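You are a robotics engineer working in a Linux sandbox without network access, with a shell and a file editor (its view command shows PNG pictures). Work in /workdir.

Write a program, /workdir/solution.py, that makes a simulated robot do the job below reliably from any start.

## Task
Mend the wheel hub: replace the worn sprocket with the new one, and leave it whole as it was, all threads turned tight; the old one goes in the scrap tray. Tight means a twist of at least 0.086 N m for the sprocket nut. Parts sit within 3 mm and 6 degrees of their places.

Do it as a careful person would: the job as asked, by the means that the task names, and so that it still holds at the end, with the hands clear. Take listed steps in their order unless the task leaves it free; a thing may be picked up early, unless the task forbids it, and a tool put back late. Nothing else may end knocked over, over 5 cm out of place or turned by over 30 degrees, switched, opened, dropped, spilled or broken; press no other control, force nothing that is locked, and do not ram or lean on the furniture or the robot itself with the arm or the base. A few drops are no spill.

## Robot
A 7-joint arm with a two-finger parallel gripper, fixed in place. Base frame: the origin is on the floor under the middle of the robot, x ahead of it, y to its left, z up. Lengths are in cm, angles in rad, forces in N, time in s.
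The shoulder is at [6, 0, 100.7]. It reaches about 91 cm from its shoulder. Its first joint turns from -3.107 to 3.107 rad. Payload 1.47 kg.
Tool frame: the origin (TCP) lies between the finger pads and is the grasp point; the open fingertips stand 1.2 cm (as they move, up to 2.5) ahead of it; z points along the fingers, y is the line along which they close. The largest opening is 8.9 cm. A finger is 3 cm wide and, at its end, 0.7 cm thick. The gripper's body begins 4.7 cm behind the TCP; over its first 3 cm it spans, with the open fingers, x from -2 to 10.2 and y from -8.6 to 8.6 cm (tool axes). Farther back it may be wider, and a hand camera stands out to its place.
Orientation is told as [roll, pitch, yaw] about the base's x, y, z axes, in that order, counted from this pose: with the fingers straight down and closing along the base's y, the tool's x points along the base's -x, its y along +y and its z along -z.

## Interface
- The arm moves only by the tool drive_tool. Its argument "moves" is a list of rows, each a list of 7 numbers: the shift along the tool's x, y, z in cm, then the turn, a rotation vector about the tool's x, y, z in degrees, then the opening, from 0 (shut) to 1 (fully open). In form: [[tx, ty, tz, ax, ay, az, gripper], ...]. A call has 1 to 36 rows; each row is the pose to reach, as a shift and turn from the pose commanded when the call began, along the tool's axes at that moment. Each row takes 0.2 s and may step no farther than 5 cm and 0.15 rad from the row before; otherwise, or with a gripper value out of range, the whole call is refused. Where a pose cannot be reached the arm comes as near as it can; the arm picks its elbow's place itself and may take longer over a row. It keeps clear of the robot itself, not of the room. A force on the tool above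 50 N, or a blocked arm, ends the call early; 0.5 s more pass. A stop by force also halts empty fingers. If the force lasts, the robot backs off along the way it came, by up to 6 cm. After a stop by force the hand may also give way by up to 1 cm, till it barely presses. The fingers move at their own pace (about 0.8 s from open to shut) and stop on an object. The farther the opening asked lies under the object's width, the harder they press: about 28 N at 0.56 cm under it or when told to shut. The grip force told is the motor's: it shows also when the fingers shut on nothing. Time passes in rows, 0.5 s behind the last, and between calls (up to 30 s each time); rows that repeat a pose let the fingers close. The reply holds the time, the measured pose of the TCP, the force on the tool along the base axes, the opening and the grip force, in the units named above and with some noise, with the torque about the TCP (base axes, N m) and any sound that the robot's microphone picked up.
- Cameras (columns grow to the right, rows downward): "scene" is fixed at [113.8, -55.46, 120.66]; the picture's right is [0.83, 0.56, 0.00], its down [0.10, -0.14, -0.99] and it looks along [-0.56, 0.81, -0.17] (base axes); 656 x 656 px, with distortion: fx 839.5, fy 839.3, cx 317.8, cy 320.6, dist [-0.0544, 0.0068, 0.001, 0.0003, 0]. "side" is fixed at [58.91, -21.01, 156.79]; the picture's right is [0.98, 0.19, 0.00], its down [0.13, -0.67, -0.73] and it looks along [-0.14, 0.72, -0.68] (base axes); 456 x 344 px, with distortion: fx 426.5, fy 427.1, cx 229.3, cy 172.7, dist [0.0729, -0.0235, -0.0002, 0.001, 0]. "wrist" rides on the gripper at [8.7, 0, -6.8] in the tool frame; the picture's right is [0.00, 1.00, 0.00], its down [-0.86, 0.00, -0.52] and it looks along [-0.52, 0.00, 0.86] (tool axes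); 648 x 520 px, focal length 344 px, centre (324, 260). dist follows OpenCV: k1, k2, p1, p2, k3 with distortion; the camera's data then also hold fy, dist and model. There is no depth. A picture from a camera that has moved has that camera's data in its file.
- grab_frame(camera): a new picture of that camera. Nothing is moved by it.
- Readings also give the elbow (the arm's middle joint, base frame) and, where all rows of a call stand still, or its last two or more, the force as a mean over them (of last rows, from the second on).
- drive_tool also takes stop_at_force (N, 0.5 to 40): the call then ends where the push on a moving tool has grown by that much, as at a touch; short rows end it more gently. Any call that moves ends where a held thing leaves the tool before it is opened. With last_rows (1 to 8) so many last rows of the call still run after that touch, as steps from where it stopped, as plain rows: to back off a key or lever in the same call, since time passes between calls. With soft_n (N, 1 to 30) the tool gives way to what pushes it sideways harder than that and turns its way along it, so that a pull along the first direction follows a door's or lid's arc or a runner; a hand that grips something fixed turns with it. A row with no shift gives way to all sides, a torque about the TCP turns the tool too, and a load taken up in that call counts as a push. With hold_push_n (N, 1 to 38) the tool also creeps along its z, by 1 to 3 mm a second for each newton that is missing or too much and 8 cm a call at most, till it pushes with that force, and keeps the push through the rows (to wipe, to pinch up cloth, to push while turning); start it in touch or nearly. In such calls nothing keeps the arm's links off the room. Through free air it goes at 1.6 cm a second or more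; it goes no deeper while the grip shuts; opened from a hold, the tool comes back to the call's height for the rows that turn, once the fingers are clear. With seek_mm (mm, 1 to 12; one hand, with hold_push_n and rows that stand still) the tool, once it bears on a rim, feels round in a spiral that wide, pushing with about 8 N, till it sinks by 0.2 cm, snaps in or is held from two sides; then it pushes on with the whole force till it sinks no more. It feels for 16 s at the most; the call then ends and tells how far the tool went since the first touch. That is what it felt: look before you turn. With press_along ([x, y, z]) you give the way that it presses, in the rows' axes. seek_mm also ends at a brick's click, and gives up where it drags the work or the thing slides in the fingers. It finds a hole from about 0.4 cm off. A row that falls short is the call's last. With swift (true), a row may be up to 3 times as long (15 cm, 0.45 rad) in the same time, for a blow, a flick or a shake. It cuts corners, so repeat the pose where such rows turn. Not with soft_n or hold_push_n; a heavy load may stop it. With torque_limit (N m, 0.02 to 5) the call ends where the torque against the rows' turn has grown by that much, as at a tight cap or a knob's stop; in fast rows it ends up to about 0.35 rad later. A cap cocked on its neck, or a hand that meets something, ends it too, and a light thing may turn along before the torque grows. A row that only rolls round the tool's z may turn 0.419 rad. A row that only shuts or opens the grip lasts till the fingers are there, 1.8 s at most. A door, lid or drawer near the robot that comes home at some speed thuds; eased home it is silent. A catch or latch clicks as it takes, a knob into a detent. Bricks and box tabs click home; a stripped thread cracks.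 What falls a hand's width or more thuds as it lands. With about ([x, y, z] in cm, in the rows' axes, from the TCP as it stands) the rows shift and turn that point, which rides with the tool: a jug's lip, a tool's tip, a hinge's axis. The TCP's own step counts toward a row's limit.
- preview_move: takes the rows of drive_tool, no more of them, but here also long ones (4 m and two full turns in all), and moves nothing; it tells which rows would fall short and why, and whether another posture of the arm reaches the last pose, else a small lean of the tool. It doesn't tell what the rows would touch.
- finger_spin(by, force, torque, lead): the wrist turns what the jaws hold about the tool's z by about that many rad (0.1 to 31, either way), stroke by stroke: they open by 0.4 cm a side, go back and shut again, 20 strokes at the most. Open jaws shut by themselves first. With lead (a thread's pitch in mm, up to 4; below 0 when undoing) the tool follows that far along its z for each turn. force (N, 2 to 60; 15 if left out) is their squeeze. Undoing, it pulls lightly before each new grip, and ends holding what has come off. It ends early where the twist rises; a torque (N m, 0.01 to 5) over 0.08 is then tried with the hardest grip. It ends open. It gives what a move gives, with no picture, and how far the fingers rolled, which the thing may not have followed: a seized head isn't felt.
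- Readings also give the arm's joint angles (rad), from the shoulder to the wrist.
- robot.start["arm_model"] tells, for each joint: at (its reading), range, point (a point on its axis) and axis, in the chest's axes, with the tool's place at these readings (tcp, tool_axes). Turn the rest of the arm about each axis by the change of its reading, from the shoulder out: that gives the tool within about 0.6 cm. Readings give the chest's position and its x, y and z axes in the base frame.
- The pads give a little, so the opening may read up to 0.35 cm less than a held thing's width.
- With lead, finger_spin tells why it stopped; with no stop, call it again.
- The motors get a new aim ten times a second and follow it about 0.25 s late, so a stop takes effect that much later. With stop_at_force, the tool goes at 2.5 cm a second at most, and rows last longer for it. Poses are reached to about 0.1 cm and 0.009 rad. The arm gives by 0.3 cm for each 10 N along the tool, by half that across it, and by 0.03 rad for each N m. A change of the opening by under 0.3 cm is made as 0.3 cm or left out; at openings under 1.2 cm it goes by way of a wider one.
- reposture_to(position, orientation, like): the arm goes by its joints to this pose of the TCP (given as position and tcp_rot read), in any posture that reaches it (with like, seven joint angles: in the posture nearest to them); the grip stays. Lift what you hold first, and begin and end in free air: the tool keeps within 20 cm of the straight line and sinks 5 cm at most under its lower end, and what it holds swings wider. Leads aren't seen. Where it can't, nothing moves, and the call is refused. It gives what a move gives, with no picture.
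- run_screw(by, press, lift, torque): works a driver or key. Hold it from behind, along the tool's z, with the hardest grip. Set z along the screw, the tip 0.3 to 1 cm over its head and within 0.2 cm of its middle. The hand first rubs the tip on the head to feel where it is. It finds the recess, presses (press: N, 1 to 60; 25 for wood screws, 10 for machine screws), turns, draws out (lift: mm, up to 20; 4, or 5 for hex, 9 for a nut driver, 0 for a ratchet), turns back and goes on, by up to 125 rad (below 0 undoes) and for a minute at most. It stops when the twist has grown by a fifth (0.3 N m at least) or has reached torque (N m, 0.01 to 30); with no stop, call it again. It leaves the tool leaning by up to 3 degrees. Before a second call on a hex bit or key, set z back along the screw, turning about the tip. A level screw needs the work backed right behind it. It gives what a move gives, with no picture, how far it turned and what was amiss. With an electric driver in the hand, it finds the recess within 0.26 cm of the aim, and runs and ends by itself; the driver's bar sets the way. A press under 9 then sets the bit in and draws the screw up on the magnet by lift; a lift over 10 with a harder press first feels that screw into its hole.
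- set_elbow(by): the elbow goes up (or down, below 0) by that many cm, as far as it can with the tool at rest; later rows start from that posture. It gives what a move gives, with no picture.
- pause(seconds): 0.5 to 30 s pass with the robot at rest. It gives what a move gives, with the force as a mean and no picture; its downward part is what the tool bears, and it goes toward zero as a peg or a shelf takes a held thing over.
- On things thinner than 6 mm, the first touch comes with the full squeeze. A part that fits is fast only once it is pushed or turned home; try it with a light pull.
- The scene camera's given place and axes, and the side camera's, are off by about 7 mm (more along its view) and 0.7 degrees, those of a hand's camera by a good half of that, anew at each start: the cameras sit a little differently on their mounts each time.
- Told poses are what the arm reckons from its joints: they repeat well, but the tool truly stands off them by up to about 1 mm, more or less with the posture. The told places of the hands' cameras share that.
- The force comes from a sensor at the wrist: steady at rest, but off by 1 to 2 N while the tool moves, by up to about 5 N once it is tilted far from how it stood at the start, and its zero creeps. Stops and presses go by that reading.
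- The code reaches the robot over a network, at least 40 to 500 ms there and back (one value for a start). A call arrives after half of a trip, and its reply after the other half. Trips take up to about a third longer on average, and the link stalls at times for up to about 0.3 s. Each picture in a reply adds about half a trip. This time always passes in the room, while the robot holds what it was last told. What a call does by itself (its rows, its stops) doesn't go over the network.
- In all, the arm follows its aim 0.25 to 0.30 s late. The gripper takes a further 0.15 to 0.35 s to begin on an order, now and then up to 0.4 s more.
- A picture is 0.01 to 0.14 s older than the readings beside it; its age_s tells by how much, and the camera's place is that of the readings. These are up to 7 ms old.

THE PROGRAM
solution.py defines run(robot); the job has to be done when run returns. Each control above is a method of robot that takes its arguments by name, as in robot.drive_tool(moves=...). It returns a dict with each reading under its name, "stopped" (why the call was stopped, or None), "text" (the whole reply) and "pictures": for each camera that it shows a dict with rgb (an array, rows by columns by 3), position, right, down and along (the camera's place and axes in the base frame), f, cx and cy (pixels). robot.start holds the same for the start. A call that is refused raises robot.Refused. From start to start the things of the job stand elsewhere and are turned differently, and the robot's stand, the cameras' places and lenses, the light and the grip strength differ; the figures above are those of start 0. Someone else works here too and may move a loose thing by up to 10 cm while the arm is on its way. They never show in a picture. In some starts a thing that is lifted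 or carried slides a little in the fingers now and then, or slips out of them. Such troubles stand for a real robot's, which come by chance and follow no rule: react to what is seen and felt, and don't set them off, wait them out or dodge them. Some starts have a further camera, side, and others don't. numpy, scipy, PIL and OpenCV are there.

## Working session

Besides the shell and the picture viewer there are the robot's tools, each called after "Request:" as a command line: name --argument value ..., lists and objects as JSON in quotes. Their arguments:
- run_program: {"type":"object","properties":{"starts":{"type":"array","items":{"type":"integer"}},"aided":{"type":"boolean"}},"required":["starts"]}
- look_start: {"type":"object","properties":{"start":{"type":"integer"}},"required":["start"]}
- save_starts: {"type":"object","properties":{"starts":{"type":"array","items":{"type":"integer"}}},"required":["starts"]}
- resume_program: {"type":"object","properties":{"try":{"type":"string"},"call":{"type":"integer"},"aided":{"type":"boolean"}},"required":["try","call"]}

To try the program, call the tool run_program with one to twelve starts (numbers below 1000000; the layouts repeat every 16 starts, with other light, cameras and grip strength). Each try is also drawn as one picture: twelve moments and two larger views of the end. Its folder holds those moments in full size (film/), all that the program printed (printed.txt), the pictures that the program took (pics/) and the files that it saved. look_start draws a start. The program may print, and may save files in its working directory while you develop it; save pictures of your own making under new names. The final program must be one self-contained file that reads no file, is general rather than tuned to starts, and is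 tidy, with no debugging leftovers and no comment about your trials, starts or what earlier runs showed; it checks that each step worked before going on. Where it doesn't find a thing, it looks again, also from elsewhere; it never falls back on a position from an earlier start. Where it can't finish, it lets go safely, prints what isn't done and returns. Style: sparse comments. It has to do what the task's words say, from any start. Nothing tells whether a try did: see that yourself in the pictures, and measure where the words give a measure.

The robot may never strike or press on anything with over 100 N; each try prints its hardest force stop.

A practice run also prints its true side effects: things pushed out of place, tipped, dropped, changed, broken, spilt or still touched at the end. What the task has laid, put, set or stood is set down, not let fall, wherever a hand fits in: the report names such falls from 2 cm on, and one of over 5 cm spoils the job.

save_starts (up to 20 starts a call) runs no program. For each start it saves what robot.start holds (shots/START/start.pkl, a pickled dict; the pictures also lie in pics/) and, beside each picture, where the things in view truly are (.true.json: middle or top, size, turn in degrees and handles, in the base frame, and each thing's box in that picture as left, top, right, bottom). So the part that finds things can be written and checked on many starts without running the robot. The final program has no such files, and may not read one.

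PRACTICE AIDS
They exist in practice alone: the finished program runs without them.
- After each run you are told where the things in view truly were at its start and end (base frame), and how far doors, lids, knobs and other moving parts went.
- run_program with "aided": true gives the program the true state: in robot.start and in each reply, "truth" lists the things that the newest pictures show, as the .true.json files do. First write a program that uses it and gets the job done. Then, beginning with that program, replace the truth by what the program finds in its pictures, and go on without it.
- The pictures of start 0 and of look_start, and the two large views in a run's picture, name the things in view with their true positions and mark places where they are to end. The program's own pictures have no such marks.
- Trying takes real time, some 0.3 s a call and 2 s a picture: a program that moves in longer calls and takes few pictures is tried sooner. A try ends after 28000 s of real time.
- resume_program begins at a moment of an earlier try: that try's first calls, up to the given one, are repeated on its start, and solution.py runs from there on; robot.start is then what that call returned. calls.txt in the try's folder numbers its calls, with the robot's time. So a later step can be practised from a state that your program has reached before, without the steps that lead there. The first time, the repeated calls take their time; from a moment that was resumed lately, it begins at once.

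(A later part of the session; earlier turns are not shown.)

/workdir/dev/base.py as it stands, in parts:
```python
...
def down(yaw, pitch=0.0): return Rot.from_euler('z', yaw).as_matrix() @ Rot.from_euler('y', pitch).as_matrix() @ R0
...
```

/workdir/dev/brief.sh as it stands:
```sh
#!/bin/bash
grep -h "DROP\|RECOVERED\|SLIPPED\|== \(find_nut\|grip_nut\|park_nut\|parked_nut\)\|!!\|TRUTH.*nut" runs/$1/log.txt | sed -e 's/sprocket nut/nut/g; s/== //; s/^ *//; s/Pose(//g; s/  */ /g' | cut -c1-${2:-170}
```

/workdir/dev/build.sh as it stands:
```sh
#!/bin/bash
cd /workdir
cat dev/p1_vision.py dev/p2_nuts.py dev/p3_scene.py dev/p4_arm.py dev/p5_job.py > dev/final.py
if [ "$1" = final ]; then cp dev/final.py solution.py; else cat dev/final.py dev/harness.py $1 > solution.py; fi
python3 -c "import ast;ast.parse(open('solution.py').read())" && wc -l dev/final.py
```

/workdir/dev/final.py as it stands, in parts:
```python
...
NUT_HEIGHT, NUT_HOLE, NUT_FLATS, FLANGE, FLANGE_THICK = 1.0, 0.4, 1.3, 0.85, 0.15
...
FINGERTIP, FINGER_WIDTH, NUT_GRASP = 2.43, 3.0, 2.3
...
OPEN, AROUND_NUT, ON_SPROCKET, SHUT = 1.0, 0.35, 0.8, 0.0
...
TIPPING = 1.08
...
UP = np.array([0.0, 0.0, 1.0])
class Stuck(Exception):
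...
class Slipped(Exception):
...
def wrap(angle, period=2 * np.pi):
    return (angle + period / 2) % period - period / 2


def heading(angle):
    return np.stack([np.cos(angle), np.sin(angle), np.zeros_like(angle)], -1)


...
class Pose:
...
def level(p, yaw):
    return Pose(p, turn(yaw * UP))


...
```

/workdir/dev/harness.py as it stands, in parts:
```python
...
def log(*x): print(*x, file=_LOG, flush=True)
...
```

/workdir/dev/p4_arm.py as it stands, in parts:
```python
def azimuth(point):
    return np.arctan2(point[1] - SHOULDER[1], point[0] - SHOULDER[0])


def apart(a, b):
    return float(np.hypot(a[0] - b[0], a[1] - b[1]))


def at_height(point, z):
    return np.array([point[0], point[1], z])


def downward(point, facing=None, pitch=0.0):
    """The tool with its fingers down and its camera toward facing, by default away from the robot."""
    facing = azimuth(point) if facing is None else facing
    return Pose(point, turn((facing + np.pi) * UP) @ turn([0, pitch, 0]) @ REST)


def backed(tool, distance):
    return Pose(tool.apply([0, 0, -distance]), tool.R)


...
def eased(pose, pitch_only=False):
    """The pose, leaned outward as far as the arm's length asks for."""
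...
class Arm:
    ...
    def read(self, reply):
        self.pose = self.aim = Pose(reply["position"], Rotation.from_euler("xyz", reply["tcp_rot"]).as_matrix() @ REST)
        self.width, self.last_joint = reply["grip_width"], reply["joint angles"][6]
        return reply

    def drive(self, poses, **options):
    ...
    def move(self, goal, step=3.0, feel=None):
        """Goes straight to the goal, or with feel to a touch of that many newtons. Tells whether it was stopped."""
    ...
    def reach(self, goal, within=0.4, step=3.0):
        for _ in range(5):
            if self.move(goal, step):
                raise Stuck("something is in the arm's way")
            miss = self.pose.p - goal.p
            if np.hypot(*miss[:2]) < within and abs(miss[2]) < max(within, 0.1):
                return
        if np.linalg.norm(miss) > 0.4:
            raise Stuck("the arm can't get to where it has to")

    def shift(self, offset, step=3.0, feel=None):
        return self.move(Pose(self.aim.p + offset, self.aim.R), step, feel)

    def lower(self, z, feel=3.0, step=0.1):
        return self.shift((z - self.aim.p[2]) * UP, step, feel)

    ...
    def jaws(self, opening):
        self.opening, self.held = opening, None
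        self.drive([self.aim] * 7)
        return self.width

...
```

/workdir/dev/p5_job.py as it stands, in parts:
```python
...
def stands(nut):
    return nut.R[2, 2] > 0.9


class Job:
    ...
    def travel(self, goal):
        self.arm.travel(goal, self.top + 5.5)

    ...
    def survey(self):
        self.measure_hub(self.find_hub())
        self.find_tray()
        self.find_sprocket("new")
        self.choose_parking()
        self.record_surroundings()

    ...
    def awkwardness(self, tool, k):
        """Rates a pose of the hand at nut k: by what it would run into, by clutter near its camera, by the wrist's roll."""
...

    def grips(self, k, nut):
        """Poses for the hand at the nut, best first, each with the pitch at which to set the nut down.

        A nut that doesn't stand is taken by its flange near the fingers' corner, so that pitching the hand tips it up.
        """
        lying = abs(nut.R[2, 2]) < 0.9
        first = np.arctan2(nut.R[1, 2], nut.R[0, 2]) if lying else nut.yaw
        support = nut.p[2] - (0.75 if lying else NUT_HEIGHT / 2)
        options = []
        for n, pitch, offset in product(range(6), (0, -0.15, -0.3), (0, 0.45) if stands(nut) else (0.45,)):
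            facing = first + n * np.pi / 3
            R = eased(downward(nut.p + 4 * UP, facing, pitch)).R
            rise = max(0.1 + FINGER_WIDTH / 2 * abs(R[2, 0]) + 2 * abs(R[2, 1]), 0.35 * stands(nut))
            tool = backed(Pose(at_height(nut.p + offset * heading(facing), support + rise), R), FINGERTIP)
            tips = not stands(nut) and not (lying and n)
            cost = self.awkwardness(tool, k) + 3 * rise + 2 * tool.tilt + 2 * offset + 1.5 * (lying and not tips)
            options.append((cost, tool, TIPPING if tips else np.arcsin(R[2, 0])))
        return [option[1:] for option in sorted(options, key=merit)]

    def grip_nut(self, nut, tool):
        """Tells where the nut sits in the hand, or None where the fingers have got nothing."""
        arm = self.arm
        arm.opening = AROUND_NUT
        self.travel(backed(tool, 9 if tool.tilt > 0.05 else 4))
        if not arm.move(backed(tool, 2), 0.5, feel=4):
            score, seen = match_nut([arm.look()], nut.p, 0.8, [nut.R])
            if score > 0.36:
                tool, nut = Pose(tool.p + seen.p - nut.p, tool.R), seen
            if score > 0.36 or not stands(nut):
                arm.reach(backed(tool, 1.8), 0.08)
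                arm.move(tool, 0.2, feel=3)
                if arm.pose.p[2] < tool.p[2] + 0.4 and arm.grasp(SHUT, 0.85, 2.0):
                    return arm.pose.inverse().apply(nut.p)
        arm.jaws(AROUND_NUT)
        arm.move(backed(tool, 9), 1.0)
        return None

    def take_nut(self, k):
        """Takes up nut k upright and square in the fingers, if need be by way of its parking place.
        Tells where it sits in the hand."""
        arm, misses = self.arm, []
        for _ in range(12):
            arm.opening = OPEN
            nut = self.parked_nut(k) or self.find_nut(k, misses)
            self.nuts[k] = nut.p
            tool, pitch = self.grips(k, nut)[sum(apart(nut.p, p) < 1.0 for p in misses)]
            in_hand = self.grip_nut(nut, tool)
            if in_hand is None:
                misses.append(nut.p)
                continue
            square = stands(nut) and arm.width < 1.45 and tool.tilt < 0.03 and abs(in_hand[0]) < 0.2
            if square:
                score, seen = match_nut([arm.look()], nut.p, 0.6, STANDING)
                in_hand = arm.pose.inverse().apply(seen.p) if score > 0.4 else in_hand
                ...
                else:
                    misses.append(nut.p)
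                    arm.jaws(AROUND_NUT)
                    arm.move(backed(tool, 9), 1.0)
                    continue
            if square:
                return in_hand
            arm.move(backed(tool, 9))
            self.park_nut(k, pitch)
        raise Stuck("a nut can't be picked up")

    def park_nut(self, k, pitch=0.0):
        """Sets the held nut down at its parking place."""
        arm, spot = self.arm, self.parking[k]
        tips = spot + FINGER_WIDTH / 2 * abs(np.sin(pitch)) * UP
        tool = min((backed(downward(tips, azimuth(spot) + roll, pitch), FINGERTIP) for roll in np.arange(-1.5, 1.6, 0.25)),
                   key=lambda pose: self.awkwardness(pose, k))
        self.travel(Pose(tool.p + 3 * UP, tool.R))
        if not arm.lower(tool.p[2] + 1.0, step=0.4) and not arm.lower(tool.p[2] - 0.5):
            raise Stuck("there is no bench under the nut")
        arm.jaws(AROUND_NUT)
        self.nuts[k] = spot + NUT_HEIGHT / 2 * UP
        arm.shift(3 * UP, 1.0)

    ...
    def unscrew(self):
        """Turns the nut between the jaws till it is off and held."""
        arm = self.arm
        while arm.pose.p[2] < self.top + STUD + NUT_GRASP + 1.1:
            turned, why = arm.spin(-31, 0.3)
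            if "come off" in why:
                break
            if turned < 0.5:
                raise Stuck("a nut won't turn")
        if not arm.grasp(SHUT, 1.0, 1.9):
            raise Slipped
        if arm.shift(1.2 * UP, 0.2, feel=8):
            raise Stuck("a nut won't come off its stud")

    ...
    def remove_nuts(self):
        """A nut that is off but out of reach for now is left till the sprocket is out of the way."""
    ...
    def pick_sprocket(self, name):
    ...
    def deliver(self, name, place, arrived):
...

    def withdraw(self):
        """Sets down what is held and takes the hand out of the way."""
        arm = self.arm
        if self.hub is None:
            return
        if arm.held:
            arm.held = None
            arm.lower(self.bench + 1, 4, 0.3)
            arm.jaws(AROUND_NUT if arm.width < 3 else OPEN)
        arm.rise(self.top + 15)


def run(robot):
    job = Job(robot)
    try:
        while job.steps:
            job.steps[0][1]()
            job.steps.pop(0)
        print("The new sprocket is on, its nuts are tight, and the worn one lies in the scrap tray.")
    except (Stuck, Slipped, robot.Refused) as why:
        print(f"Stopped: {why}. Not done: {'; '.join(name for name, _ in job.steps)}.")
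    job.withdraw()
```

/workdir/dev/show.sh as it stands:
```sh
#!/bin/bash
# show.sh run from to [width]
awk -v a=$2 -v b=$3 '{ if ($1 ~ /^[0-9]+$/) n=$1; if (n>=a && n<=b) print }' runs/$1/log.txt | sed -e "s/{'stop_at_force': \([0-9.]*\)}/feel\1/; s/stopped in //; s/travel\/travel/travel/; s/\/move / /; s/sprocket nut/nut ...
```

```bash
cd /workdir; python3 - <<'EOF'
import re
p='dev/p5_job.py'; s=open(p).read()
old=s[s.index('    def grips(self, k, nut):'):s.index('    def grip_nut(self, nut, tool):')]
new='''    def grips(self, k, nut):
        """Poses for the hand at the nut, best first, each with the pitch and roll at which to set the nut down.

        A nut that doesn't stand is taken by its flange near the fingers' corner, so that pitching the hand tips it up.
        """
        lying = abs(nut.R[2, 2]) < 0.9
        first = np.arctan2(nut.R[1, 2], nut.R[0, 2]) if lying else nut.yaw
        support = nut.p[2] - (0.75 if lying else NUT_HEIGHT / 2)
        offsets = (0, 0.45) if stands(nut) else (0.45,) if lying else (0.95,)
        options = []
        for n, pitch, offset in product(range(6), (0, -0.15, -0.3), offsets):
            facing = first + n * np.pi / 3
            R = eased(downward(nut.p + 4 * UP, facing, pitch)).R
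            rise = max(0.1 + FINGER_WIDTH / 2 * abs(R[2, 0]) + 2 * abs(R[2, 1]), 0.35 * stands(nut))
            tool = backed(Pose(at_height(nut.p + offset * heading(facing), support + rise), R), FINGERTIP)
            askew = wrap(facing - first) * lying
            tips = not stands(nut) and abs(askew) < 0.1
            cost = self.awkwardness(tool, k) + 3 * rise + 2 * tool.tilt + 2 * offset + (1.5 + 2 * abs(np.sin(askew))) * (lying and not tips)
            options.append((cost, tool, TIPPING if tips else np.arcsin(R[2, 0]), askew))
        return [option[1:] for option in sorted(options, key=merit)]

'''
s=s.replace(old,new)
s=s.replace("tool, pitch = self.grips(k, nut)[sum(apart(nut.p, p) < 1.0 for p in misses)]","tool, pitch, roll = self.grips(k, nut)[sum(apart(nut.p, p) < 1.0 for p in misses)]")
s=s.replace("            self.park_nut(k, pitch)\n","            self.park_nut(k, pitch, roll)\n")
s=s.replace('''    def park_nut(self, k, pitch=0.0):
        """Sets the held nut down at its parking place."""
        arm, spot = self.arm, self.parking[k]
        tips = spot + FINGER_WIDTH / 2 * abs(np.sin(pitch)) * UP
        tool = min((backed(downward(tips, azimuth(spot) + roll, pitch), FINGERTIP) for roll in np.arange(-1.5, 1.6, 0.25)),
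                   key=lambda pose: self.awkwardness(pose, k))
''','''    def park_nut(self, k, pitch=0.0, roll=0.0):
        """Sets the held nut down at its parking place."""
        arm, spot = self.arm, self.parking[k]
        tips = spot + FINGER_WIDTH / 2 * abs(np.sin(pitch)) * UP
        tools = {angle: backed(downward(tips, azimuth(spot) + angle, pitch), FINGERTIP) for angle in np.arange(-1.5, 1.6, 0.25)}
        tool = tools[min(tools, key=lambda angle: self.awkwardness(tools[angle], k) + 0.6 * abs(angle - roll) * bool(roll))]
''')
old=s[s.index('    def withdraw(self):'):]
new='''    def withdraw(self):
        """Sets down what is held and takes the hand out of the way."""
        arm = self.arm
        if self.hub is None:
            return
        if arm.held:
            arm.held = None
            arm.lower(self.bench + 1, 4, 0.3)
            arm.jaws(AROUND_NUT if arm.width < 3 else OPEN)
        arm.rise(self.top + 15)


def run(robot):
    job = Job(robot)
    try:
        while job.steps:
            job.steps[0][1]()
            job.steps.pop(0)
        print("The new sprocket is on, its nuts are tight, and the worn one lies in the scrap tray.")
    except (Stuck, Slipped, robot.Refused) as why:
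        print(f"Stopped: {why}. Not done: {'; '.join(name for name, _ in job.steps)}.")
    try:
        job.withdraw()
    except robot.Refused as why:
        print(f"The hand can't be withdrawn: {why}")
'''
s=s.replace(old,new)
open(p,'w').write(s)
p='dev/p4_arm.py'; s=open(p).read()
s=s.replace('''        self.width, self.last_joint = reply["grip_width"], reply["joint angles"][6]
''','''        self.width, self.last_joint = reply["grip_width"], reply["joint angles"][6]
        self.force = np.linalg.norm(reply["ft_force"])
''')
s=s.replace('''            if self.move(goal, step):
                raise Stuck("something is in the arm's way")
''','''            if self.move(goal, step) or self.force > 16:
                self.shift(2 * UP, 1.0)
                raise Stuck("something is in the arm's way")
''')
s=s.replace("            raise Slipped\n",'            raise Slipped("a part has slipped out of the fingers")\n')
open(p,'w').write(s)
p='dev/p5_job.py'; s=open(p).read()
s=s.replace("            raise Slipped\n",'            raise Slipped("the nut isn\'t in the fingers")\n')
open(p,'w').write(s)
EOF
dev/build.sh
```

```text
1156 dev/final.py
```

Request:
run_program --starts '[216,217,218,219,220,221,222,223]' --aided true

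```text
start 216: the program ran to its end; ended at 1940 s after 414 calls; force stops 0; side effects: none; picture: runs/016_start216/film.png
truly, at the start (base frame, cm): new sprocket middle [56.2, 50.6, 81.5], turned 0.0 degrees; sprocket nut middle [66.0, 25.8, 90.3], turned -45.0 degrees; sprocket nut middle [61.9, 29.9, 90.3], turned -45.0 degrees; sprocket nut middle [57.8, 25.8, 90.3], turned -45.0 degrees; sprocket nut middle [61.9, 21.7, 90.3], turned -45.0 degrees; worn sprocket middle [61.9, 25.8, 89.5], turned -45.0 degrees; scrap tray top [42.1, 36.4, 80.4], turned -45.0 degrees; scrap tray middle [42.1, 36.4, 81.5], turned -45.0 degrees; sprocket rest middle [56.2, 50.6, 80.6], turned -45.0 degrees
truly, at the end (base frame, cm): new sprocket middle [61.9, 25.9, 89.5], turned -45.0 degrees; sprocket nut middle [66.0, 25.8, 90.3], turned -76.0 degrees; sprocket nut middle [61.9, 29.9, 90.3], turned -131.0 degrees; sprocket nut middle [57.8, 25.8, 90.3], turned -133.0 degrees; sprocket nut middle [61.9, 21.7, 90.3], turned -77.0 degrees; worn sprocket middle [42.2, 36.4, 80.7], turned -45.0 degrees; scrap tray top [42.1, 36.4, 80.4], turned -45.0 degrees; scrap tray middle [42.1, 36.4, 81.5], turned -45.0 degrees; sprocket rest middle [56.1, 50.6, 80.6], turned -45.0 degrees; wheel hub leaflet middle [83.2, 57.4, 93.3], turned -44.0 degrees
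The new sprocket is on, its nuts are tight, and the worn one lies in the scrap tray.

start 217: the program ran to its end; ended at 2062 s after 419 calls; force stops 0; side effects: none; picture: runs/016_start217/film.png
truly, at the start (base frame, cm): new sprocket middle [60.5, 11.0, 81.5], turned -45.0 degrees; sprocket nut middle [49.9, -13.4, 90.3], turned -90.0 degrees; sprocket nut middle [49.9, -7.6, 90.3], turned -90.0 degrees; sprocket nut middle [44.1, -7.6, 90.3], turned -90.0 degrees; sprocket nut middle [44.1, -13.4, 90.3], turned -90.0 degrees; worn sprocket middle [47.0, -10.5, 89.5], turned -90.0 degrees; scrap tray top [40.5, 11.0, 80.4], turned -90.0 degrees; scrap tray middle [40.5, 11.0, 81.5], turned -90.0 degrees; sprocket rest middle [60.5, 11.0, 80.6], turned -90.0 degrees
truly, at the end (base frame, cm): new sprocket middle [47.1, -10.5, 89.5], turned -90.0 degrees; sprocket nut middle [49.9, -13.4, 90.3], turned 125.0 degrees; sprocket nut middle [49.9, -7.6, 90.3], turned -167.0 degrees; sprocket nut middle [44.1, -7.6, 90.3], turned -170.0 degrees; sprocket nut middle [44.1, -13.4, 90.3], turned -176.0 degrees; worn sprocket middle [40.6, 11.0, 80.7], turned -90.0 degrees; scrap tray top [40.5, 11.0, 80.4], turned -90.0 degrees; scrap tray middle [40.5, 11.0, 81.5], turned -90.0 degrees; sprocket rest middle [60.4, 11.0, 80.6], turned -90.0 degrees; wheel hub leaflet middle [84.8, -9.0, 93.3], turned -80.0 degrees
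The new sprocket is on, its nuts are tight, and the worn one lies in the scrap tray.

start 218: the program ran to its end; ended at 1812 s after 316 calls; force stops 0; side effects: none; picture: runs/016_start218/film.png
truly, at the start (base frame, cm): new sprocket middle [45.6, 54.1, 81.5], turned 0.0 degrees; sprocket nut middle [55.4, 29.4, 90.3], turned -45.0 degrees; sprocket nut middle [51.3, 33.5, 90.3], turned -45.0 degrees; sprocket nut middle [47.2, 29.4, 90.3], turned -45.0 degrees; sprocket nut middle [51.3, 25.3, 90.3], turned -45.0 degrees; worn sprocket middle [51.3, 29.4, 89.5], turned -45.0 degrees; scrap tray top [31.5, 40.0, 80.4], turned -45.0 degrees
truly, at the end (base frame, cm): new sprocket middle [51.3, 29.4, 89.5], turned -45.0 degrees; sprocket nut middle [55.4, 29.4, 90.3], turned -126.0 degrees; sprocket nut middle [51.3, 33.5, 90.3], turned -121.0 degrees; sprocket nut middle [47.2, 29.4, 90.3], turned -122.0 degrees; sprocket nut middle [51.3, 25.3, 90.3], turned -127.0 degrees; worn sprocket middle [31.6, 40.1, 80.7], turned -45.0 degrees; scrap tray top [31.5, 40.0, 80.4], turned -45.0 degrees; scrap tray middle [31.5, 40.0, 81.5], turned -45.0 degrees; sprocket rest middle [45.6, 54.1, 80.6], turned -45.0 degrees; wheel hub leaflet middle [69.8, 64.7, 93.3], turned -51.0 degrees
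The new sprocket is on, its nuts are tight, and the worn one lies in the scrap tray.

start 219: the program ran to its end; ended at 1956 s after 364 calls; force stops 0; side effects: none; picture: runs/016_start219/film.png
truly, at the start (base frame, cm): new sprocket middle [42.1, 50.6, 81.5], turned 0.0 degrees; sprocket nut middle [51.8, 25.8, 90.3], turned -45.0 degrees; sprocket nut middle [47.7, 29.9, 90.3], turned -45.0 degrees; sprocket nut middle [43.6, 25.8, 90.3], turned -45.0 degrees; sprocket nut middle [47.7, 21.7, 90.3], turned -45.0 degrees; worn sprocket middle [47.7, 25.8, 89.5], turned -45.0 degrees; scrap tray top [27.9, 36.4, 80.4], turned -45.0 degrees; scrap tray middle [27.9, 36.4, 81.5], turned -45.0 degrees
truly, at the end (base frame, cm): new sprocket middle [47.8, 25.9, 89.5], turned -45.0 degrees; sprocket nut middle [51.8, 25.8, 90.3], turned -128.0 degrees; sprocket nut middle [47.7, 29.9, 90.3], turned -125.0 degrees; sprocket nut middle [43.6, 25.8, 90.3], turned -127.0 degrees; sprocket nut middle [47.7, 21.7, 90.3], turned -134.0 degrees; worn sprocket middle [28.0, 36.6, 80.7], turned -45.0 degrees; scrap tray top [27.9, 36.4, 80.4], turned -45.0 degrees; scrap tray middle [27.9, 36.4, 81.5], turned -45.0 degrees; sprocket rest middle [42.1, 50.5, 80.6], turned -45.0 degrees; wheel hub leaflet middle [71.5, 54.8, 93.3], turned -42.0 degrees
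The new sprocket is on, its nuts are tight, and the worn one lies in the scrap tray.

start 220: the program ran to its end; ended at 1861 s after 330 calls; force stops 0; side effects: none; picture: runs/016_start220/film.png
truly, at the start (base frame, cm): new sprocket middle [52.7, 54.1, 81.5], turned 0.0 degrees; sprocket nut middle [62.4, 29.4, 90.3], turned -45.0 degrees; sprocket nut middle [58.3, 33.5, 90.3], turned -45.0 degrees; sprocket nut middle [54.2, 29.4, 90.3], turned -45.0 degrees; sprocket nut middle [58.3, 25.3, 90.3], turned -45.0 degrees; worn sprocket middle [58.3, 29.4, 89.5], turned -45.0 degrees; scrap tray top [38.5, 40.0, 80.4], turned -45.0 degrees; scrap tray middle [38.5, 40.0, 81.5], turned -45.0 degrees; sprocket rest middle [52.7, 54.1, 80.6], turned -45.0 degrees
truly, at the end (base frame, cm): new sprocket middle [58.4, 29.4, 89.5], turned -45.0 degrees; sprocket nut middle [62.4, 29.4, 90.3], turned -131.0 degrees; sprocket nut middle [58.3, 33.5, 90.3], turned -125.0 degrees; sprocket nut middle [54.2, 29.4, 90.3], turned -127.0 degrees; sprocket nut middle [58.3, 25.3, 90.3], turned -132.0 degrees; worn sprocket middle [38.5, 40.1, 80.7], turned -44.0 degrees; scrap tray top [38.5, 40.0, 80.4], turned -45.0 degrees; scrap tray middle [38.5, 40.0, 81.5], turned -45.0 degrees; sprocket rest middle [52.7, 54.1, 80.6], turned -45.0 degrees; wheel hub leaflet middle [80.9, 61.3, 93.3], turned -46.0 degrees
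The new sprocket is on, its nuts are tight, and the worn one lies in the scrap tray.

start 221: the program ran to its end; ended at 1859 s after 367 calls; force stops 0; side effects: none; picture: runs/016_start221/film.png
truly, at the start (base frame, cm): new sprocket middle [56.2, 50.6, 81.5], turned 0.0 degrees; sprocket nut middle [66.0, 25.8, 90.3], turned -45.0 degrees; sprocket nut middle [61.9, 29.9, 90.3], turned -45.0 degrees; sprocket nut middle [57.8, 25.8, 90.3], turned -45.0 degrees; sprocket nut middle [61.9, 21.7, 90.3], turned -45.0 degrees; worn sprocket middle [61.9, 25.8, 89.5], turned -45.0 degrees; scrap tray top [42.1, 36.4, 80.4], turned -45.0 degrees; scrap tray middle [42.1, 36.4, 81.5], turned -45.0 degrees
truly, at the end (base frame, cm): new sprocket middle [61.9, 25.9, 89.5], turned -45.0 degrees; sprocket nut middle [66.0, 25.8, 90.3], turned -113.0 degrees; sprocket nut middle [61.9, 29.9, 90.3], turned -129.0 degrees; sprocket nut middle [57.8, 25.8, 90.3], turned -131.0 degrees; sprocket nut middle [61.9, 21.7, 90.3], turned 164.0 degrees; worn sprocket middle [42.1, 36.6, 80.7], turned -45.0 degrees; scrap tray top [42.1, 36.4, 80.4], turned -45.0 degrees; scrap tray middle [42.1, 36.4, 81.5], turned -45.0 degrees; sprocket rest middle [56.1, 50.5, 80.6], turned -45.0 degrees; wheel hub leaflet middle [79.8, 59.9, 93.3], turned -49.0 degrees
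The new sprocket is on, its nuts are tight, and the worn one lies in the scrap tray.

start 222: the program ran to its end; ended at 2229 s after 597 calls; force stops 0; side effects: none; picture: runs/016_start222/film.png
truly, at the start (base frame, cm): new sprocket middle [60.5, 6.0, 81.5], turned -45.0 degrees; sprocket nut middle [49.9, -18.4, 90.3], turned -90.0 degrees; sprocket nut middle [49.9, -12.6, 90.3], turned -90.0 degrees; sprocket nut middle [44.1, -12.6, 90.3], turned -90.0 degrees; sprocket nut middle [44.1, -18.4, 90.3], turned -90.0 degrees; worn sprocket middle [47.0, -15.5, 89.5], turned -90.0 degrees; scrap tray top [40.5, 6.0, 80.4], turned -90.0 degrees; scrap tray middle [40.5, 6.0, 81.5], turned -90.0 degrees
truly, at the end (base frame, cm): new sprocket middle [47.0, -15.5, 89.5], turned -91.0 degrees; sprocket nut middle [49.9, -18.4, 90.3], turned -3.0 degrees; sprocket nut middle [49.9, -12.6, 90.3], turned -54.0 degrees; sprocket nut middle [44.1, -12.6, 90.3], turned -177.0 degrees; sprocket nut middle [44.1, -18.4, 90.3], turned -125.0 degrees; worn sprocket middle [40.6, 6.0, 80.7], turned -90.0 degrees; scrap tray top [40.5, 6.0, 80.4], turned -90.0 degrees; scrap tray middle [40.5, 6.0, 81.5], turned -90.0 degrees; sprocket rest middle [60.2, 6.1, 80.6], turned -90.0 degrees; wheel hub leaflet middle [83.3, -8.7, 93.3], turned -95.0 degrees
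The new sprocket is on, its nuts are tight, and the worn one lies in the scrap tray.

start 223: the program ran to its end; ended at 2203 s after 550 calls; force stops 0; side effects: none; picture: runs/016_start223/film.png
truly, at the start (base frame, cm): new sprocket middle [4.0, 60.5, 81.5], turned 45.0 degrees; sprocket nut middle [28.4, 49.9, 90.3], turned 0.0 degrees; sprocket nut middle [22.6, 49.9, 90.3], turned 0.0 degrees; sprocket nut middle [22.6, 44.1, 90.3], turned 0.0 degrees; sprocket nut middle [28.4, 44.1, 90.3], turned 0.0 degrees; worn sprocket middle [25.5, 47.0, 89.5], turned 0.0 degrees; scrap tray top [4.0, 40.5, 80.4], turned 0.0 degrees
truly, at the end (base frame, cm): new sprocket middle [25.5, 47.0, 89.5], turned 0.0 degrees; sprocket nut middle [28.4, 49.9, 90.3], turned 148.0 degrees; sprocket nut middle [22.6, 49.9, 90.3], turned -85.0 degrees; sprocket nut middle [22.6, 44.1, 90.3], turned -87.0 degrees; sprocket nut middle [28.4, 44.1, 90.3], turned -34.0 degrees; worn sprocket middle [4.0, 40.5, 80.7], turned 0.0 degrees; scrap tray top [4.0, 40.5, 80.4], turned 0.0 degrees; scrap tray middle [4.0, 40.5, 81.5], turned 0.0 degrees; sprocket rest middle [4.0, 60.4, 80.6], turned 0.0 degrees; wheel hub leaflet middle [28.4, 82.5, 93.3], turned -4.0 degrees
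The new sprocket is on, its nuts are tight, and the worn one lies in the scrap tray.
```

```bash
cd /workdir; for s in 216 217 219 221 222 223; do echo "== $s"; grep -h "!!\|== \(find_nut\|start_nut.*False\|run_down.*False\|parked_nut.*None\|grip_nut.*None\|straddle.*False\|new_on_hub.*False\|worn_in_tray.*False\)\|left the\|sound" runs/016_start$s/log.txt | sed -e 's/== //; s/^ *//; s/Pose(//g; s/  */ /g' | cut -c1-170 | head -24; done
```

```text
== 216
parked_nut (3) -> None
parked_nut (3) -> None
find_nut (3, ()) -> [80.197 15.914 80.551], yaw 6.1, tilt 0.0)
== 217
parked_nut (3) -> None
parked_nut (3) -> None
find_nut (3, ()) -> [ 38.134 -32.26 80.609], yaw 7.1, tilt 0.0)
223 carry/travel/reach/move t=1047.0 p=[47.0, -10.55, 93.78] r=[-0.002, 0.007, 3.138] F=[-0.1, 0.2, 1.2] Tz=0.02 w=7.07 j7=-0.241 STOP stopped in row 10: the held thing l
!! seat_on_hub () Slipped('a part has slipped out of the fingers')
new_on_hub () -> False
start_nut (2, [-0.069 0.049 2.276]) -> False
== 219
86 travel/travel/reach/move t=662.9 p=[53.49, 9.64, 95.24] r=[-0.002, -0.005, -2.897] F=[-0.1, 0.5, -0.1] Tz=-0.01 w=0.0 j7=-0.04 {'heard': 'thud'} {'heard': 'thud'} STOP
!! park_nut (1,) Slipped('a part has slipped out of the fingers')
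parked_nut (2) -> None
parked_nut (2) -> None
find_nut (2, ()) -> [54.551 6.255 80.484], yaw 15.0, tilt 0.0)
== 221
parked_nut (2) -> None
parked_nut (2) -> None
find_nut (2, ()) -> [71.464 2.808 80.551], yaw 14.0, tilt 0.0)
== 222
46 travel/travel/reach/move t=235.9 p=[45.3, -17.2, 95.13] r=[0.004, 0.01, -1.679] F=[-0.4, -0.4, 0.3] Tz=0.0 w=0.0 j7=-1.866 STOP stopped in row 8: the held thing left t
!! park_nut (0,) Slipped('a part has slipped out of the fingers')
parked_nut (0) -> None
parked_nut (0) -> None
find_nut (0, ()) -> [ 47.004 -15.296 90.537], yaw 45.0, tilt 0.0)
130 travel/travel/reach/move t=886.7 p=[45.99, -31.63, 95.27] r=[0.0, -0.002, 2.717] F=[-0.1, -0.5, 0.3] Tz=0.0 w=0.0 j7=-0.293 {'heard': 'thud'} {'heard': 'thud'} STOP s
!! park_nut (3,) Slipped('a part has slipped out of the fingers')
parked_nut (3) -> None
parked_nut (3) -> None
find_nut (3, ()) -> [ 46.791 -32.886 80.547], yaw -143.9, tilt 180.0)
parked_nut (3) -> None
find_nut (3, ()) -> [ 44.665 -32.683 80.762], yaw 143.5, tilt 103.1)
390 pick_sprocket/turn_on_rest/shift/move t=1292.6 p=[60.54, 6.05, 83.64] r=[0.002, 0.002, -2.36] F=[0.6, 0.2, 1.8] Tz=-0.04 w=7.13 j7=-0.625 STOP stopped in row 7: the h
!! pick_sprocket ('new',) Slipped('a part has slipped out of the fingers')
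new_on_hub () -> False
start_nut (0, [0.018 0.02 2.298]) -> False
== 223
51 travel/travel/reach/move t=256.7 p=[38.1, 34.89, 87.57] r=[0.002, 0.002, -2.314] F=[0.2, 0.1, -0.2] Tz=0.0 w=0.0 j7=0.028 {'heard': 'thud'} {'heard': 'thud'} STOP stop
!! park_nut (0,) Slipped('a part has slipped out of the fingers')
parked_nut (0) -> None
parked_nut (0) -> None
find_nut (0, ()) -> [31.907 31.675 80.684], yaw 124.0, tilt 103.1)
parked_nut (0) -> None
find_nut (0, ()) -> [38.822 34.008 80.894], yaw -146.9, tilt 103.1)
195 travel/travel/reach/move t=1009.5 p=[42.25, 46.03, 95.24] r=[-0.001, -0.005, -2.094] F=[0.3, -0.2, -0.5] Tz=0.02 w=0.0 j7=-0.052 {'heard': 'thud'} {'heard': 'thud'} S
!! park_nut (3,) Slipped('a part has slipped out of the fingers')
parked_nut (3) -> None
parked_nut (3) -> None
find_nut (3, ()) -> [39.571 44.981 80.584], yaw -136.0, tilt 180.0)
parked_nut (3) -> None
find_nut (3, ()) -> [42.407 45.448 80.749], yaw -121.0, tilt 103.1)
parked_nut (3) -> None
find_nut (3, ()) -> [42.653 44.307 80.514], yaw 41.0, tilt 0.0)
```

```bash
cd /workdir; dev/show.sh 016_start217 219 275 175 | grep -v "PIC\|spot_sprocket" | head -70
```

```text
 219 pick_sprocket/grip_sprocket/grasp/jaws t=1039.0 p=[60.47, 10.92, 82.65] r=[0.0, 0.002, -2.353] F=[-1.42, -0.6, 2.09] Tz=-0.05 w=8.29 j7=-0.538    
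 220 f/pick_sprocket/shift t=1042.3 p=[60.45, 10.92, 84.74] r=[0.0, 0.002, -2.353] F=[-0.5, -1.1, -5.8] Tz=0.01 w=8.29 j7=-0.543 feel15   
     == pick_sprocket (new) -> None
        TRUTH new sprocket [60.5, 11.0, 83.6] y-45.0 t0; sprocket rest [60.4, 11.0, 80.6] y-90.0 t0
         fit_sprocket (Pose([60.444 10.907 83.896], yaw 45.3, tilt 0.1), 0.70)
         fit_sprocket (Pose([60.414 10.858 84.001], yaw 45.2, tilt 4.2), 0.35)
         fit_sprocket (Pose([60.444 10.908 83.896], yaw 45.3, tilt 0.1), 0.70)
     == held_sprocket () -> Pose([-0.015  0.004  0.844], yaw -0.1, tilt 179.7)
 222 carry/travel/rise t=1044.4 p=[60.5, 10.94, 93.56] r=[0.0, 0.0, -2.353] F=[-0.3, -1.0, -5.9] Tz=0.01 w=8.29 j7=-0.555    
 223 carry/travel/reach t=1047.0 p=[47.0, -10.55, 93.78] r=[-0.002, 0.007, 3.138] F=[-0.1, 0.2, 1.2] Tz=0.02 w=7.07 j7=-0.241    STOP row 10: the held thing left the tool
     !! seat_on_hub () Slipped('a part has slipped out of the fingers')
 224 mount_new/deliver/jaws t=1049.9 p=[47.0, -10.53, 93.77] r=[0.0, 0.005, 3.138] F=[-0.39, -0.63, 0.15] Tz=0.01 w=8.89 j7=-0.241    
 225 mount_new/deliver/shift t=1051.8 p=[46.96, -10.51, 97.82] r=[0.0, 0.005, 3.138] F=[-0.3, -0.8, -0.6] Tz=0.01 w=8.89 j7=-0.237    
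 226 travel/reach t=1053.8 p=[46.95, -10.55, 109.88] r=[0.0, 0.002, 2.892] F=[-0.4, -1.1, -0.4] Tz=0.02 w=8.89 j7=0.007    
        TRUTH new sprocket [49.1, -8.3, 89.5] y-94.0 t23
 228 travel/reach t=1056.0 p=[49.02, -8.59, 99.88] r=[-0.003, 0.0, 2.943] F=[-0.8, -1.2, -0.3] Tz=0.01 w=8.89 j7=0.003    
         fit_sprocket (Pose([49.07  -8.238 89.889], yaw 85.7, tilt 23.3), 0.77)
     == find_sprocket (new) -> Pose([49.07  -8.238 89.889], yaw 85.7, tilt 23.3)
     == new_on_hub () -> False
 230 travel/reach t=1058.2 p=[49.05, -8.24, 109.91] r=[-0.003, 0.002, 2.949] F=[-0.5, -1.0, -0.2] Tz=0.01 w=8.89 j7=0.005    
 232 travel/reach t=1060.5 p=[48.98, -8.6, 99.78] r=[-0.003, 0.0, 2.949] F=[-0.5, -0.8, -0.3] Tz=0.02 w=8.89 j7=-0.003    
         fit_sprocket (Pose([49.106 -8.255 89.869], yaw 85.7, tilt 23.4), 0.82)
     == find_sprocket (new) -> Pose([49.106 -8.255 89.869], yaw 85.7, tilt 23.4)
 234 travel/reach t=1062.7 p=[50.04, -7.32, 95.38] r=[0.342, -0.227, 2.983] F=[-0.5, -0.5, -0.5] Tz=0.02 w=8.89 j7=0.218    
 235 travel/reach t=1063.8 p=[49.95, -7.31, 92.81] r=[0.34, -0.229, 2.983] F=[-0.7, -0.6, -0.4] Tz=0.02 w=8.89 j7=0.239    
         fit_sprocket (Pose([49.102 -8.256 89.867], yaw -8.9, tilt 23.2), 0.80)
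 237 pick_sprocket/grip_sprocket/reach t=1065.3 p=[49.59, -7.77, 91.72] r=[0.34, -0.229, 2.983] F=[-0.4, -0.7, -0.4] Tz=0.0 w=8.89 j7=0.239    
 238 pick_sprocket/grip_sprocket/reach t=1066.4 p=[49.55, -7.64, 91.71] r=[0.34, -0.227, 2.983] F=[-0.3, -1.0, -0.5] Tz=-0.01 w=8.89 j7=0.241    
 239 pick_sprocket/grip_sprocket/reach t=1067.6 p=[49.62, -7.74, 91.7] r=[0.331, -0.23, 2.993] F=[-0.7, -0.9, -0.5] Tz=0.01 w=8.89 j7=0.225    
 240 pick_sprocket/grip_sprocket/reach t=1068.7 p=[49.66, -7.64, 91.72] r=[0.337, -0.232, 2.988] F=[-0.6, -0.5, -0.5] Tz=0.01 w=8.89 j7=0.234    
 241 f/pick_sprocket/grip_sprocket t=1071.7 p=[49.35, -8.02, 90.55] r=[0.339, -0.232, 2.988] F=[-0.5, -0.1, 0.0] Tz=0.01 w=8.89 j7=0.237 feel3   STOP row 11: TOUCH
 242 pick_sprocket/grip_sprocket/shift t=1072.9 p=[49.35, -8.04, 90.67] r=[0.337, -0.232, 2.988] F=[-0.5, -0.7, -0.4] Tz=0.0 w=8.89 j7=0.234    
 243 pick_sprocket/grip_sprocket/grasp/jaws t=1075.4 p=[49.4, -7.99, 90.71] r=[0.337, -0.232, 2.988] F=[0.75, 0.7, 0.17] Tz=0.02 w=8.29 j7=0.236    
 244 f/pick_sprocket/shift t=1078.8 p=[49.29, -8.06, 92.86] r=[0.335, -0.232, 2.988] F=[-0.4, -0.7, -5.9] Tz=-0.01 w=8.29 j7=0.216 feel15   
     == pick_sprocket (new) -> None
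        TRUTH new sprocket [49.0, -8.4, 91.7] y-94.0 t23
         fit_sprocket (Pose([49.013 -8.338 91.986], yaw -8.8, tilt 23.2), 0.69)
         fit_sprocket (Pose([49.012 -8.339 91.985], yaw -8.8, tilt 23.2), 0.68)
         fit_sprocket (Pose([49.013 -8.338 91.986], yaw -8.8, tilt 23.2), 0.69)
     == held_sprocket () -> Pose([-0.024  0.002  0.958], yaw -0.1, tilt 179.7)
 246 carry/travel/rise t=1080.3 p=[49.3, -7.96, 93.63] r=[0.337, -0.232, 2.988] F=[-0.5, -0.8, -6.0] Tz=0.0 w=8.29 j7=0.211    
 247 carry/travel/reach t=1082.1 p=[46.94, -10.59, 93.66] r=[0.007, 0.003, 3.14] F=[-0.1, -0.9, -5.8] Tz=0.01 w=8.29 j7=-0.237    
 248 carry/travel/reach t=1083.2 p=[46.89, -10.62, 93.27] r=[0.007, 0.003, 3.14] F=[-0.3, -1.0, -5.7] Tz=0.0 w=8.29 j7=-0.237    
        TRUTH new sprocket [46.9, -10.6, 92.0] y-90.0 t0
         fit_sprocket (Pose([ 46.872 -10.628  92.364], yaw -0.0, tilt 0.2), 0.72)
         fit_sprocket (Pose([ 46.871 -10.628  92.364], yaw -0.0, tilt 0.2), 0.72)
         fit_sprocket (Pose([ 46.872 -10.628  92.364], yaw 0.0, tilt 0.2), 0.71)
     == held_sprocket () -> Pose([-0.021  0.001  0.906], yaw -0.1, tilt 179.7)
 250 f/seat_on_hub/reach t=1084.8 p=[46.91, -10.51, 92.66] r=[0.007, 0.003, 3.14] F=[-0.3, -1.0, -5.8] Tz=0.01 w=8.29 j7=-0.236    
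 251 f/seat_on_hub/reach t=1086.0 p=[46.95, -10.62, 92.61] r=[-0.002, 0.0, 3.14] F=[-0.5, -1.0, -5.9] Tz=0.02 w=8.29 j7=-0.246    
 252 f/seat_on_hub/reach t=1087.1 p=[46.94, -10.51, 92.67] r=[-0.002, 0.002, 3.14] F=[-0.4, -1.0, -5.7] Tz=0.02 w=8.29 j7=-0.244    
 253 f/seat_on_hub/reach t=1088.2 p=[46.94, -10.54, 92.69] r=[0.007, 0.002, 3.14] F=[-0.4, -1.0, -5.7] Tz=0.01 w=8.29 j7=-0.236    
 254 seat_on_hub/lower/shift t=1093.4 p=[46.98, -10.53, 90.81] r=[0.007, 0.002, 3.14] F=[-0.2, -0.9, -5.7] Tz=0.01 w=8.29 j7=-0.237 feel4   STOP row 22: TOUCH
     == seat_on_hub () -> True
 255 mount_new/deliver/jaws t=1096.0 p=[46.95, -10.56, 90.79] r=[0.007, 0.005, 3.14] F=[-0.52, -0.88, -0.97] Tz=0.01 w=8.89 j7=-0.239    
 256 mount_new/deliver/shift t=1097.9 p=[46.91, -10.56, 94.83] r=[0.007, 0.007, 3.14] F=[-0.4, -1.1, -0.4] Tz=0.01 w=8.89 j7=-0.236    
 257 travel/rise t=1099.1 p=[46.93, -10.56, 95.31] r=[0.007, 0.007, 3.14] F=[-0.5, -0.8, -0.6] Tz=0.01 w=8.89 j7=-0.236    
 258 travel/reach t=1101.1 p=[46.95, -10.56, 109.85] r=[-0.002, 0.0, 2.89] F=[-0.3, -0.8, -0.4] Tz=0.01 w=8.89 j7=0.007    
        TRUTH new sprocket [47.1, -10.5, 89.5] y-90.0 t0
 260 travel/reach t=1103.3 p=[47.0, -10.54, 99.81] r=[-0.002, 0.0, 2.89] F=[-0.3, -1.0, -0.3] Tz=0.01 w=8.89 j7=0.007    
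         fit_sprocket (Pose([ 46.969 -10.574  89.853], yaw -0.2, tilt 0.2), 0.84)
     == find_sprocket (new) -> Pose([ 46.969 -10.574  89.853], yaw -0.2, tilt 0.2)
     == new_on_hub () -> True
 262 travel/reach t=1106.0 p=[34.38, -22.71, 95.36] r=[-0.005, 0.0, 2.464] F=[-0.5, -0.6, -0.5] Tz=0.02 w=8.89 j7=0.079    
 263 travel/reach t=1107.6 p=[34.31, -22.74, 87.5] r=[0.002, -0.003, 2.466] F=[-0.1, -0.7, -0.2] Tz=0.01 w=8.89 j7=0.066    
         match_nut (0.66, Pose([ 34.4   -22.811  80.544], yaw 20.5, tilt 0.0))
     == parked_nut (0) -> Pose([ 34.4   -22.811  80.544], yaw 20.5, tilt 0.0)
 265 travel/reach t=1109.8 p=[34.4, -22.86, 86.85] r=[0.003, -0.002, 2.456] F=[-0.2, -0.7, -0.6] Tz=0.01 w=3.08 j7=0.072    
 266 take_nut/f/grip_nut t=1111.7 p=[34.41, -22.8, 84.82] r=[0.003, -0.002, 2.456] F=[-0.3, -0.8, -0.3] Tz=0.01 w=3.08 j7=0.065 feel4   
         match_nut (0.69, Pose([ 34.38  -22.826  80.544], yaw 22.6, tilt 0.0))
```

```bash
cd /workdir; dev/brief.sh 016_start223 150 | sed -n 2,32p
```

```text
!! park_nut (0,) Slipped('a part has slipped out of the fingers')
TRUTH nut [31.9, 31.7, 80.8] y122.0 t103
parked_nut (0) -> None
parked_nut (0) -> None
find_nut (0, ()) -> [31.907 31.675 80.684], yaw 124.0, tilt 103.1)
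grip_nut ([31.907 31.675 80.684], yaw 124.0, tilt 103.1), [32.158 31.302 82.464], yaw -56.0, tilt 180.0)) -> [-0.411 0.077 1.834]
park_nut (0, 1.08, 0.00) -> None
TRUTH nut [38.7, 34.1, 80.8] y128.0 t103
parked_nut (0) -> None
find_nut (0, ()) -> [38.822 34.008 80.894], yaw -146.9, tilt 103.1)
grip_nut ([38.822 34.008 80.894], yaw -146.9, tilt 103.1), [39.199 34.254 82.674], yaw 33.1, tilt 180.0)) -> [-0.473 0.001 1.825]
park_nut (0, 1.08, 0.00) -> None
TRUTH nut [37.2, 33.8, 80.5] y106.0 t0
parked_nut (0) -> [37.227 33.844 80.499], yaw 17.1, tilt 0.0)
grip_nut ([37.227 33.844 80.499], yaw 17.1, tilt 0.0), [37.227 33.844 82.779], yaw 77.1, tilt 180.0)) -> [0.008 0.019 2.311]
park_nut (0) -> None
TRUTH nut [38.2, 34.9, 80.5] y77.0 t0
parked_nut (0) -> [38.182 34.914 80.499], yaw 47.1, tilt 0.0)
park_nut (2) -> None
TRUTH nut [42.3, 42.1, 80.5] y-161.0 t0
park_nut (1) -> None
TRUTH nut [40.7, 38.2, 80.5] y-163.0 t0
!! park_nut (3,) Slipped('a part has slipped out of the fingers')
TRUTH nut [39.5, 45.0, 80.5] y-41.0 t180
parked_nut (3) -> None
parked_nut (3) -> None
find_nut (3, ()) -> [39.571 44.981 80.584], yaw -136.0, tilt 180.0)
grip_nut ([39.571 44.981 80.584], yaw -136.0, tilt 180.0), [40.255 45.64 82.614], yaw 44.0, tilt 180.0)) -> [-0.981 0.026 2.098]
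park_nut (3, 1.08, -0.00) -> None
TRUTH nut [42.4, 45.5, 80.8] y-21.0 t103
parked_nut (3) -> None
```

```bash
cd /workdir; cat > dev/x_sdrop.py <<'EOF'

def _exp(robot):
    job = Job(robot); arm = job.arm
    job.survey(); job.remove_nuts()
    rng = np.random.default_rng(int(abs(job.hub.p[0] * 1e5)))
    rest = job.sprockets['new'].p.copy()
    for name, end, place, arrived in (('worn', job.tray.p, job.lay_in_tray, job.worn_in_tray), ('new', rest, job.seat_on_hub, job.new_on_hub)):
        for n, d in enumerate(rng.permutation([5.0, 8.0, 11.0, 14.5]) + rng.uniform(-1.5, 1.5, 4)):
            try:
                job.pick_sprocket(name)
                log('RECOVERED')
                way = (end - job.hub.p)[:2]; way = way / np.linalg.norm(way)
                spot = job.hub.p + np.r_[d * way, 3.8]
                arm.travel(downward(spot, azimuth(spot) + rng.uniform(-0.6, 0.6)), job.top + 3.8)
            except Slipped: log('SLIPPED')
            job.sprockets[name] = level(at_height(arm.pose.p, min(arm.pose.p[2], job.top)), 0)
            arm.jaws(OPEN); arm.shift(4 * UP, 1.0)
            log('DROP', name, n, round(d, 1)); robot.grab_frame(camera='scene')
        job.deliver(name, place, arrived); log('DELIVERED', name)
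    arm.rise(job.top + 12)
_run = _exp
EOF
dev/build.sh dev/x_sdrop.py
```

```text
1156 dev/final.py
```

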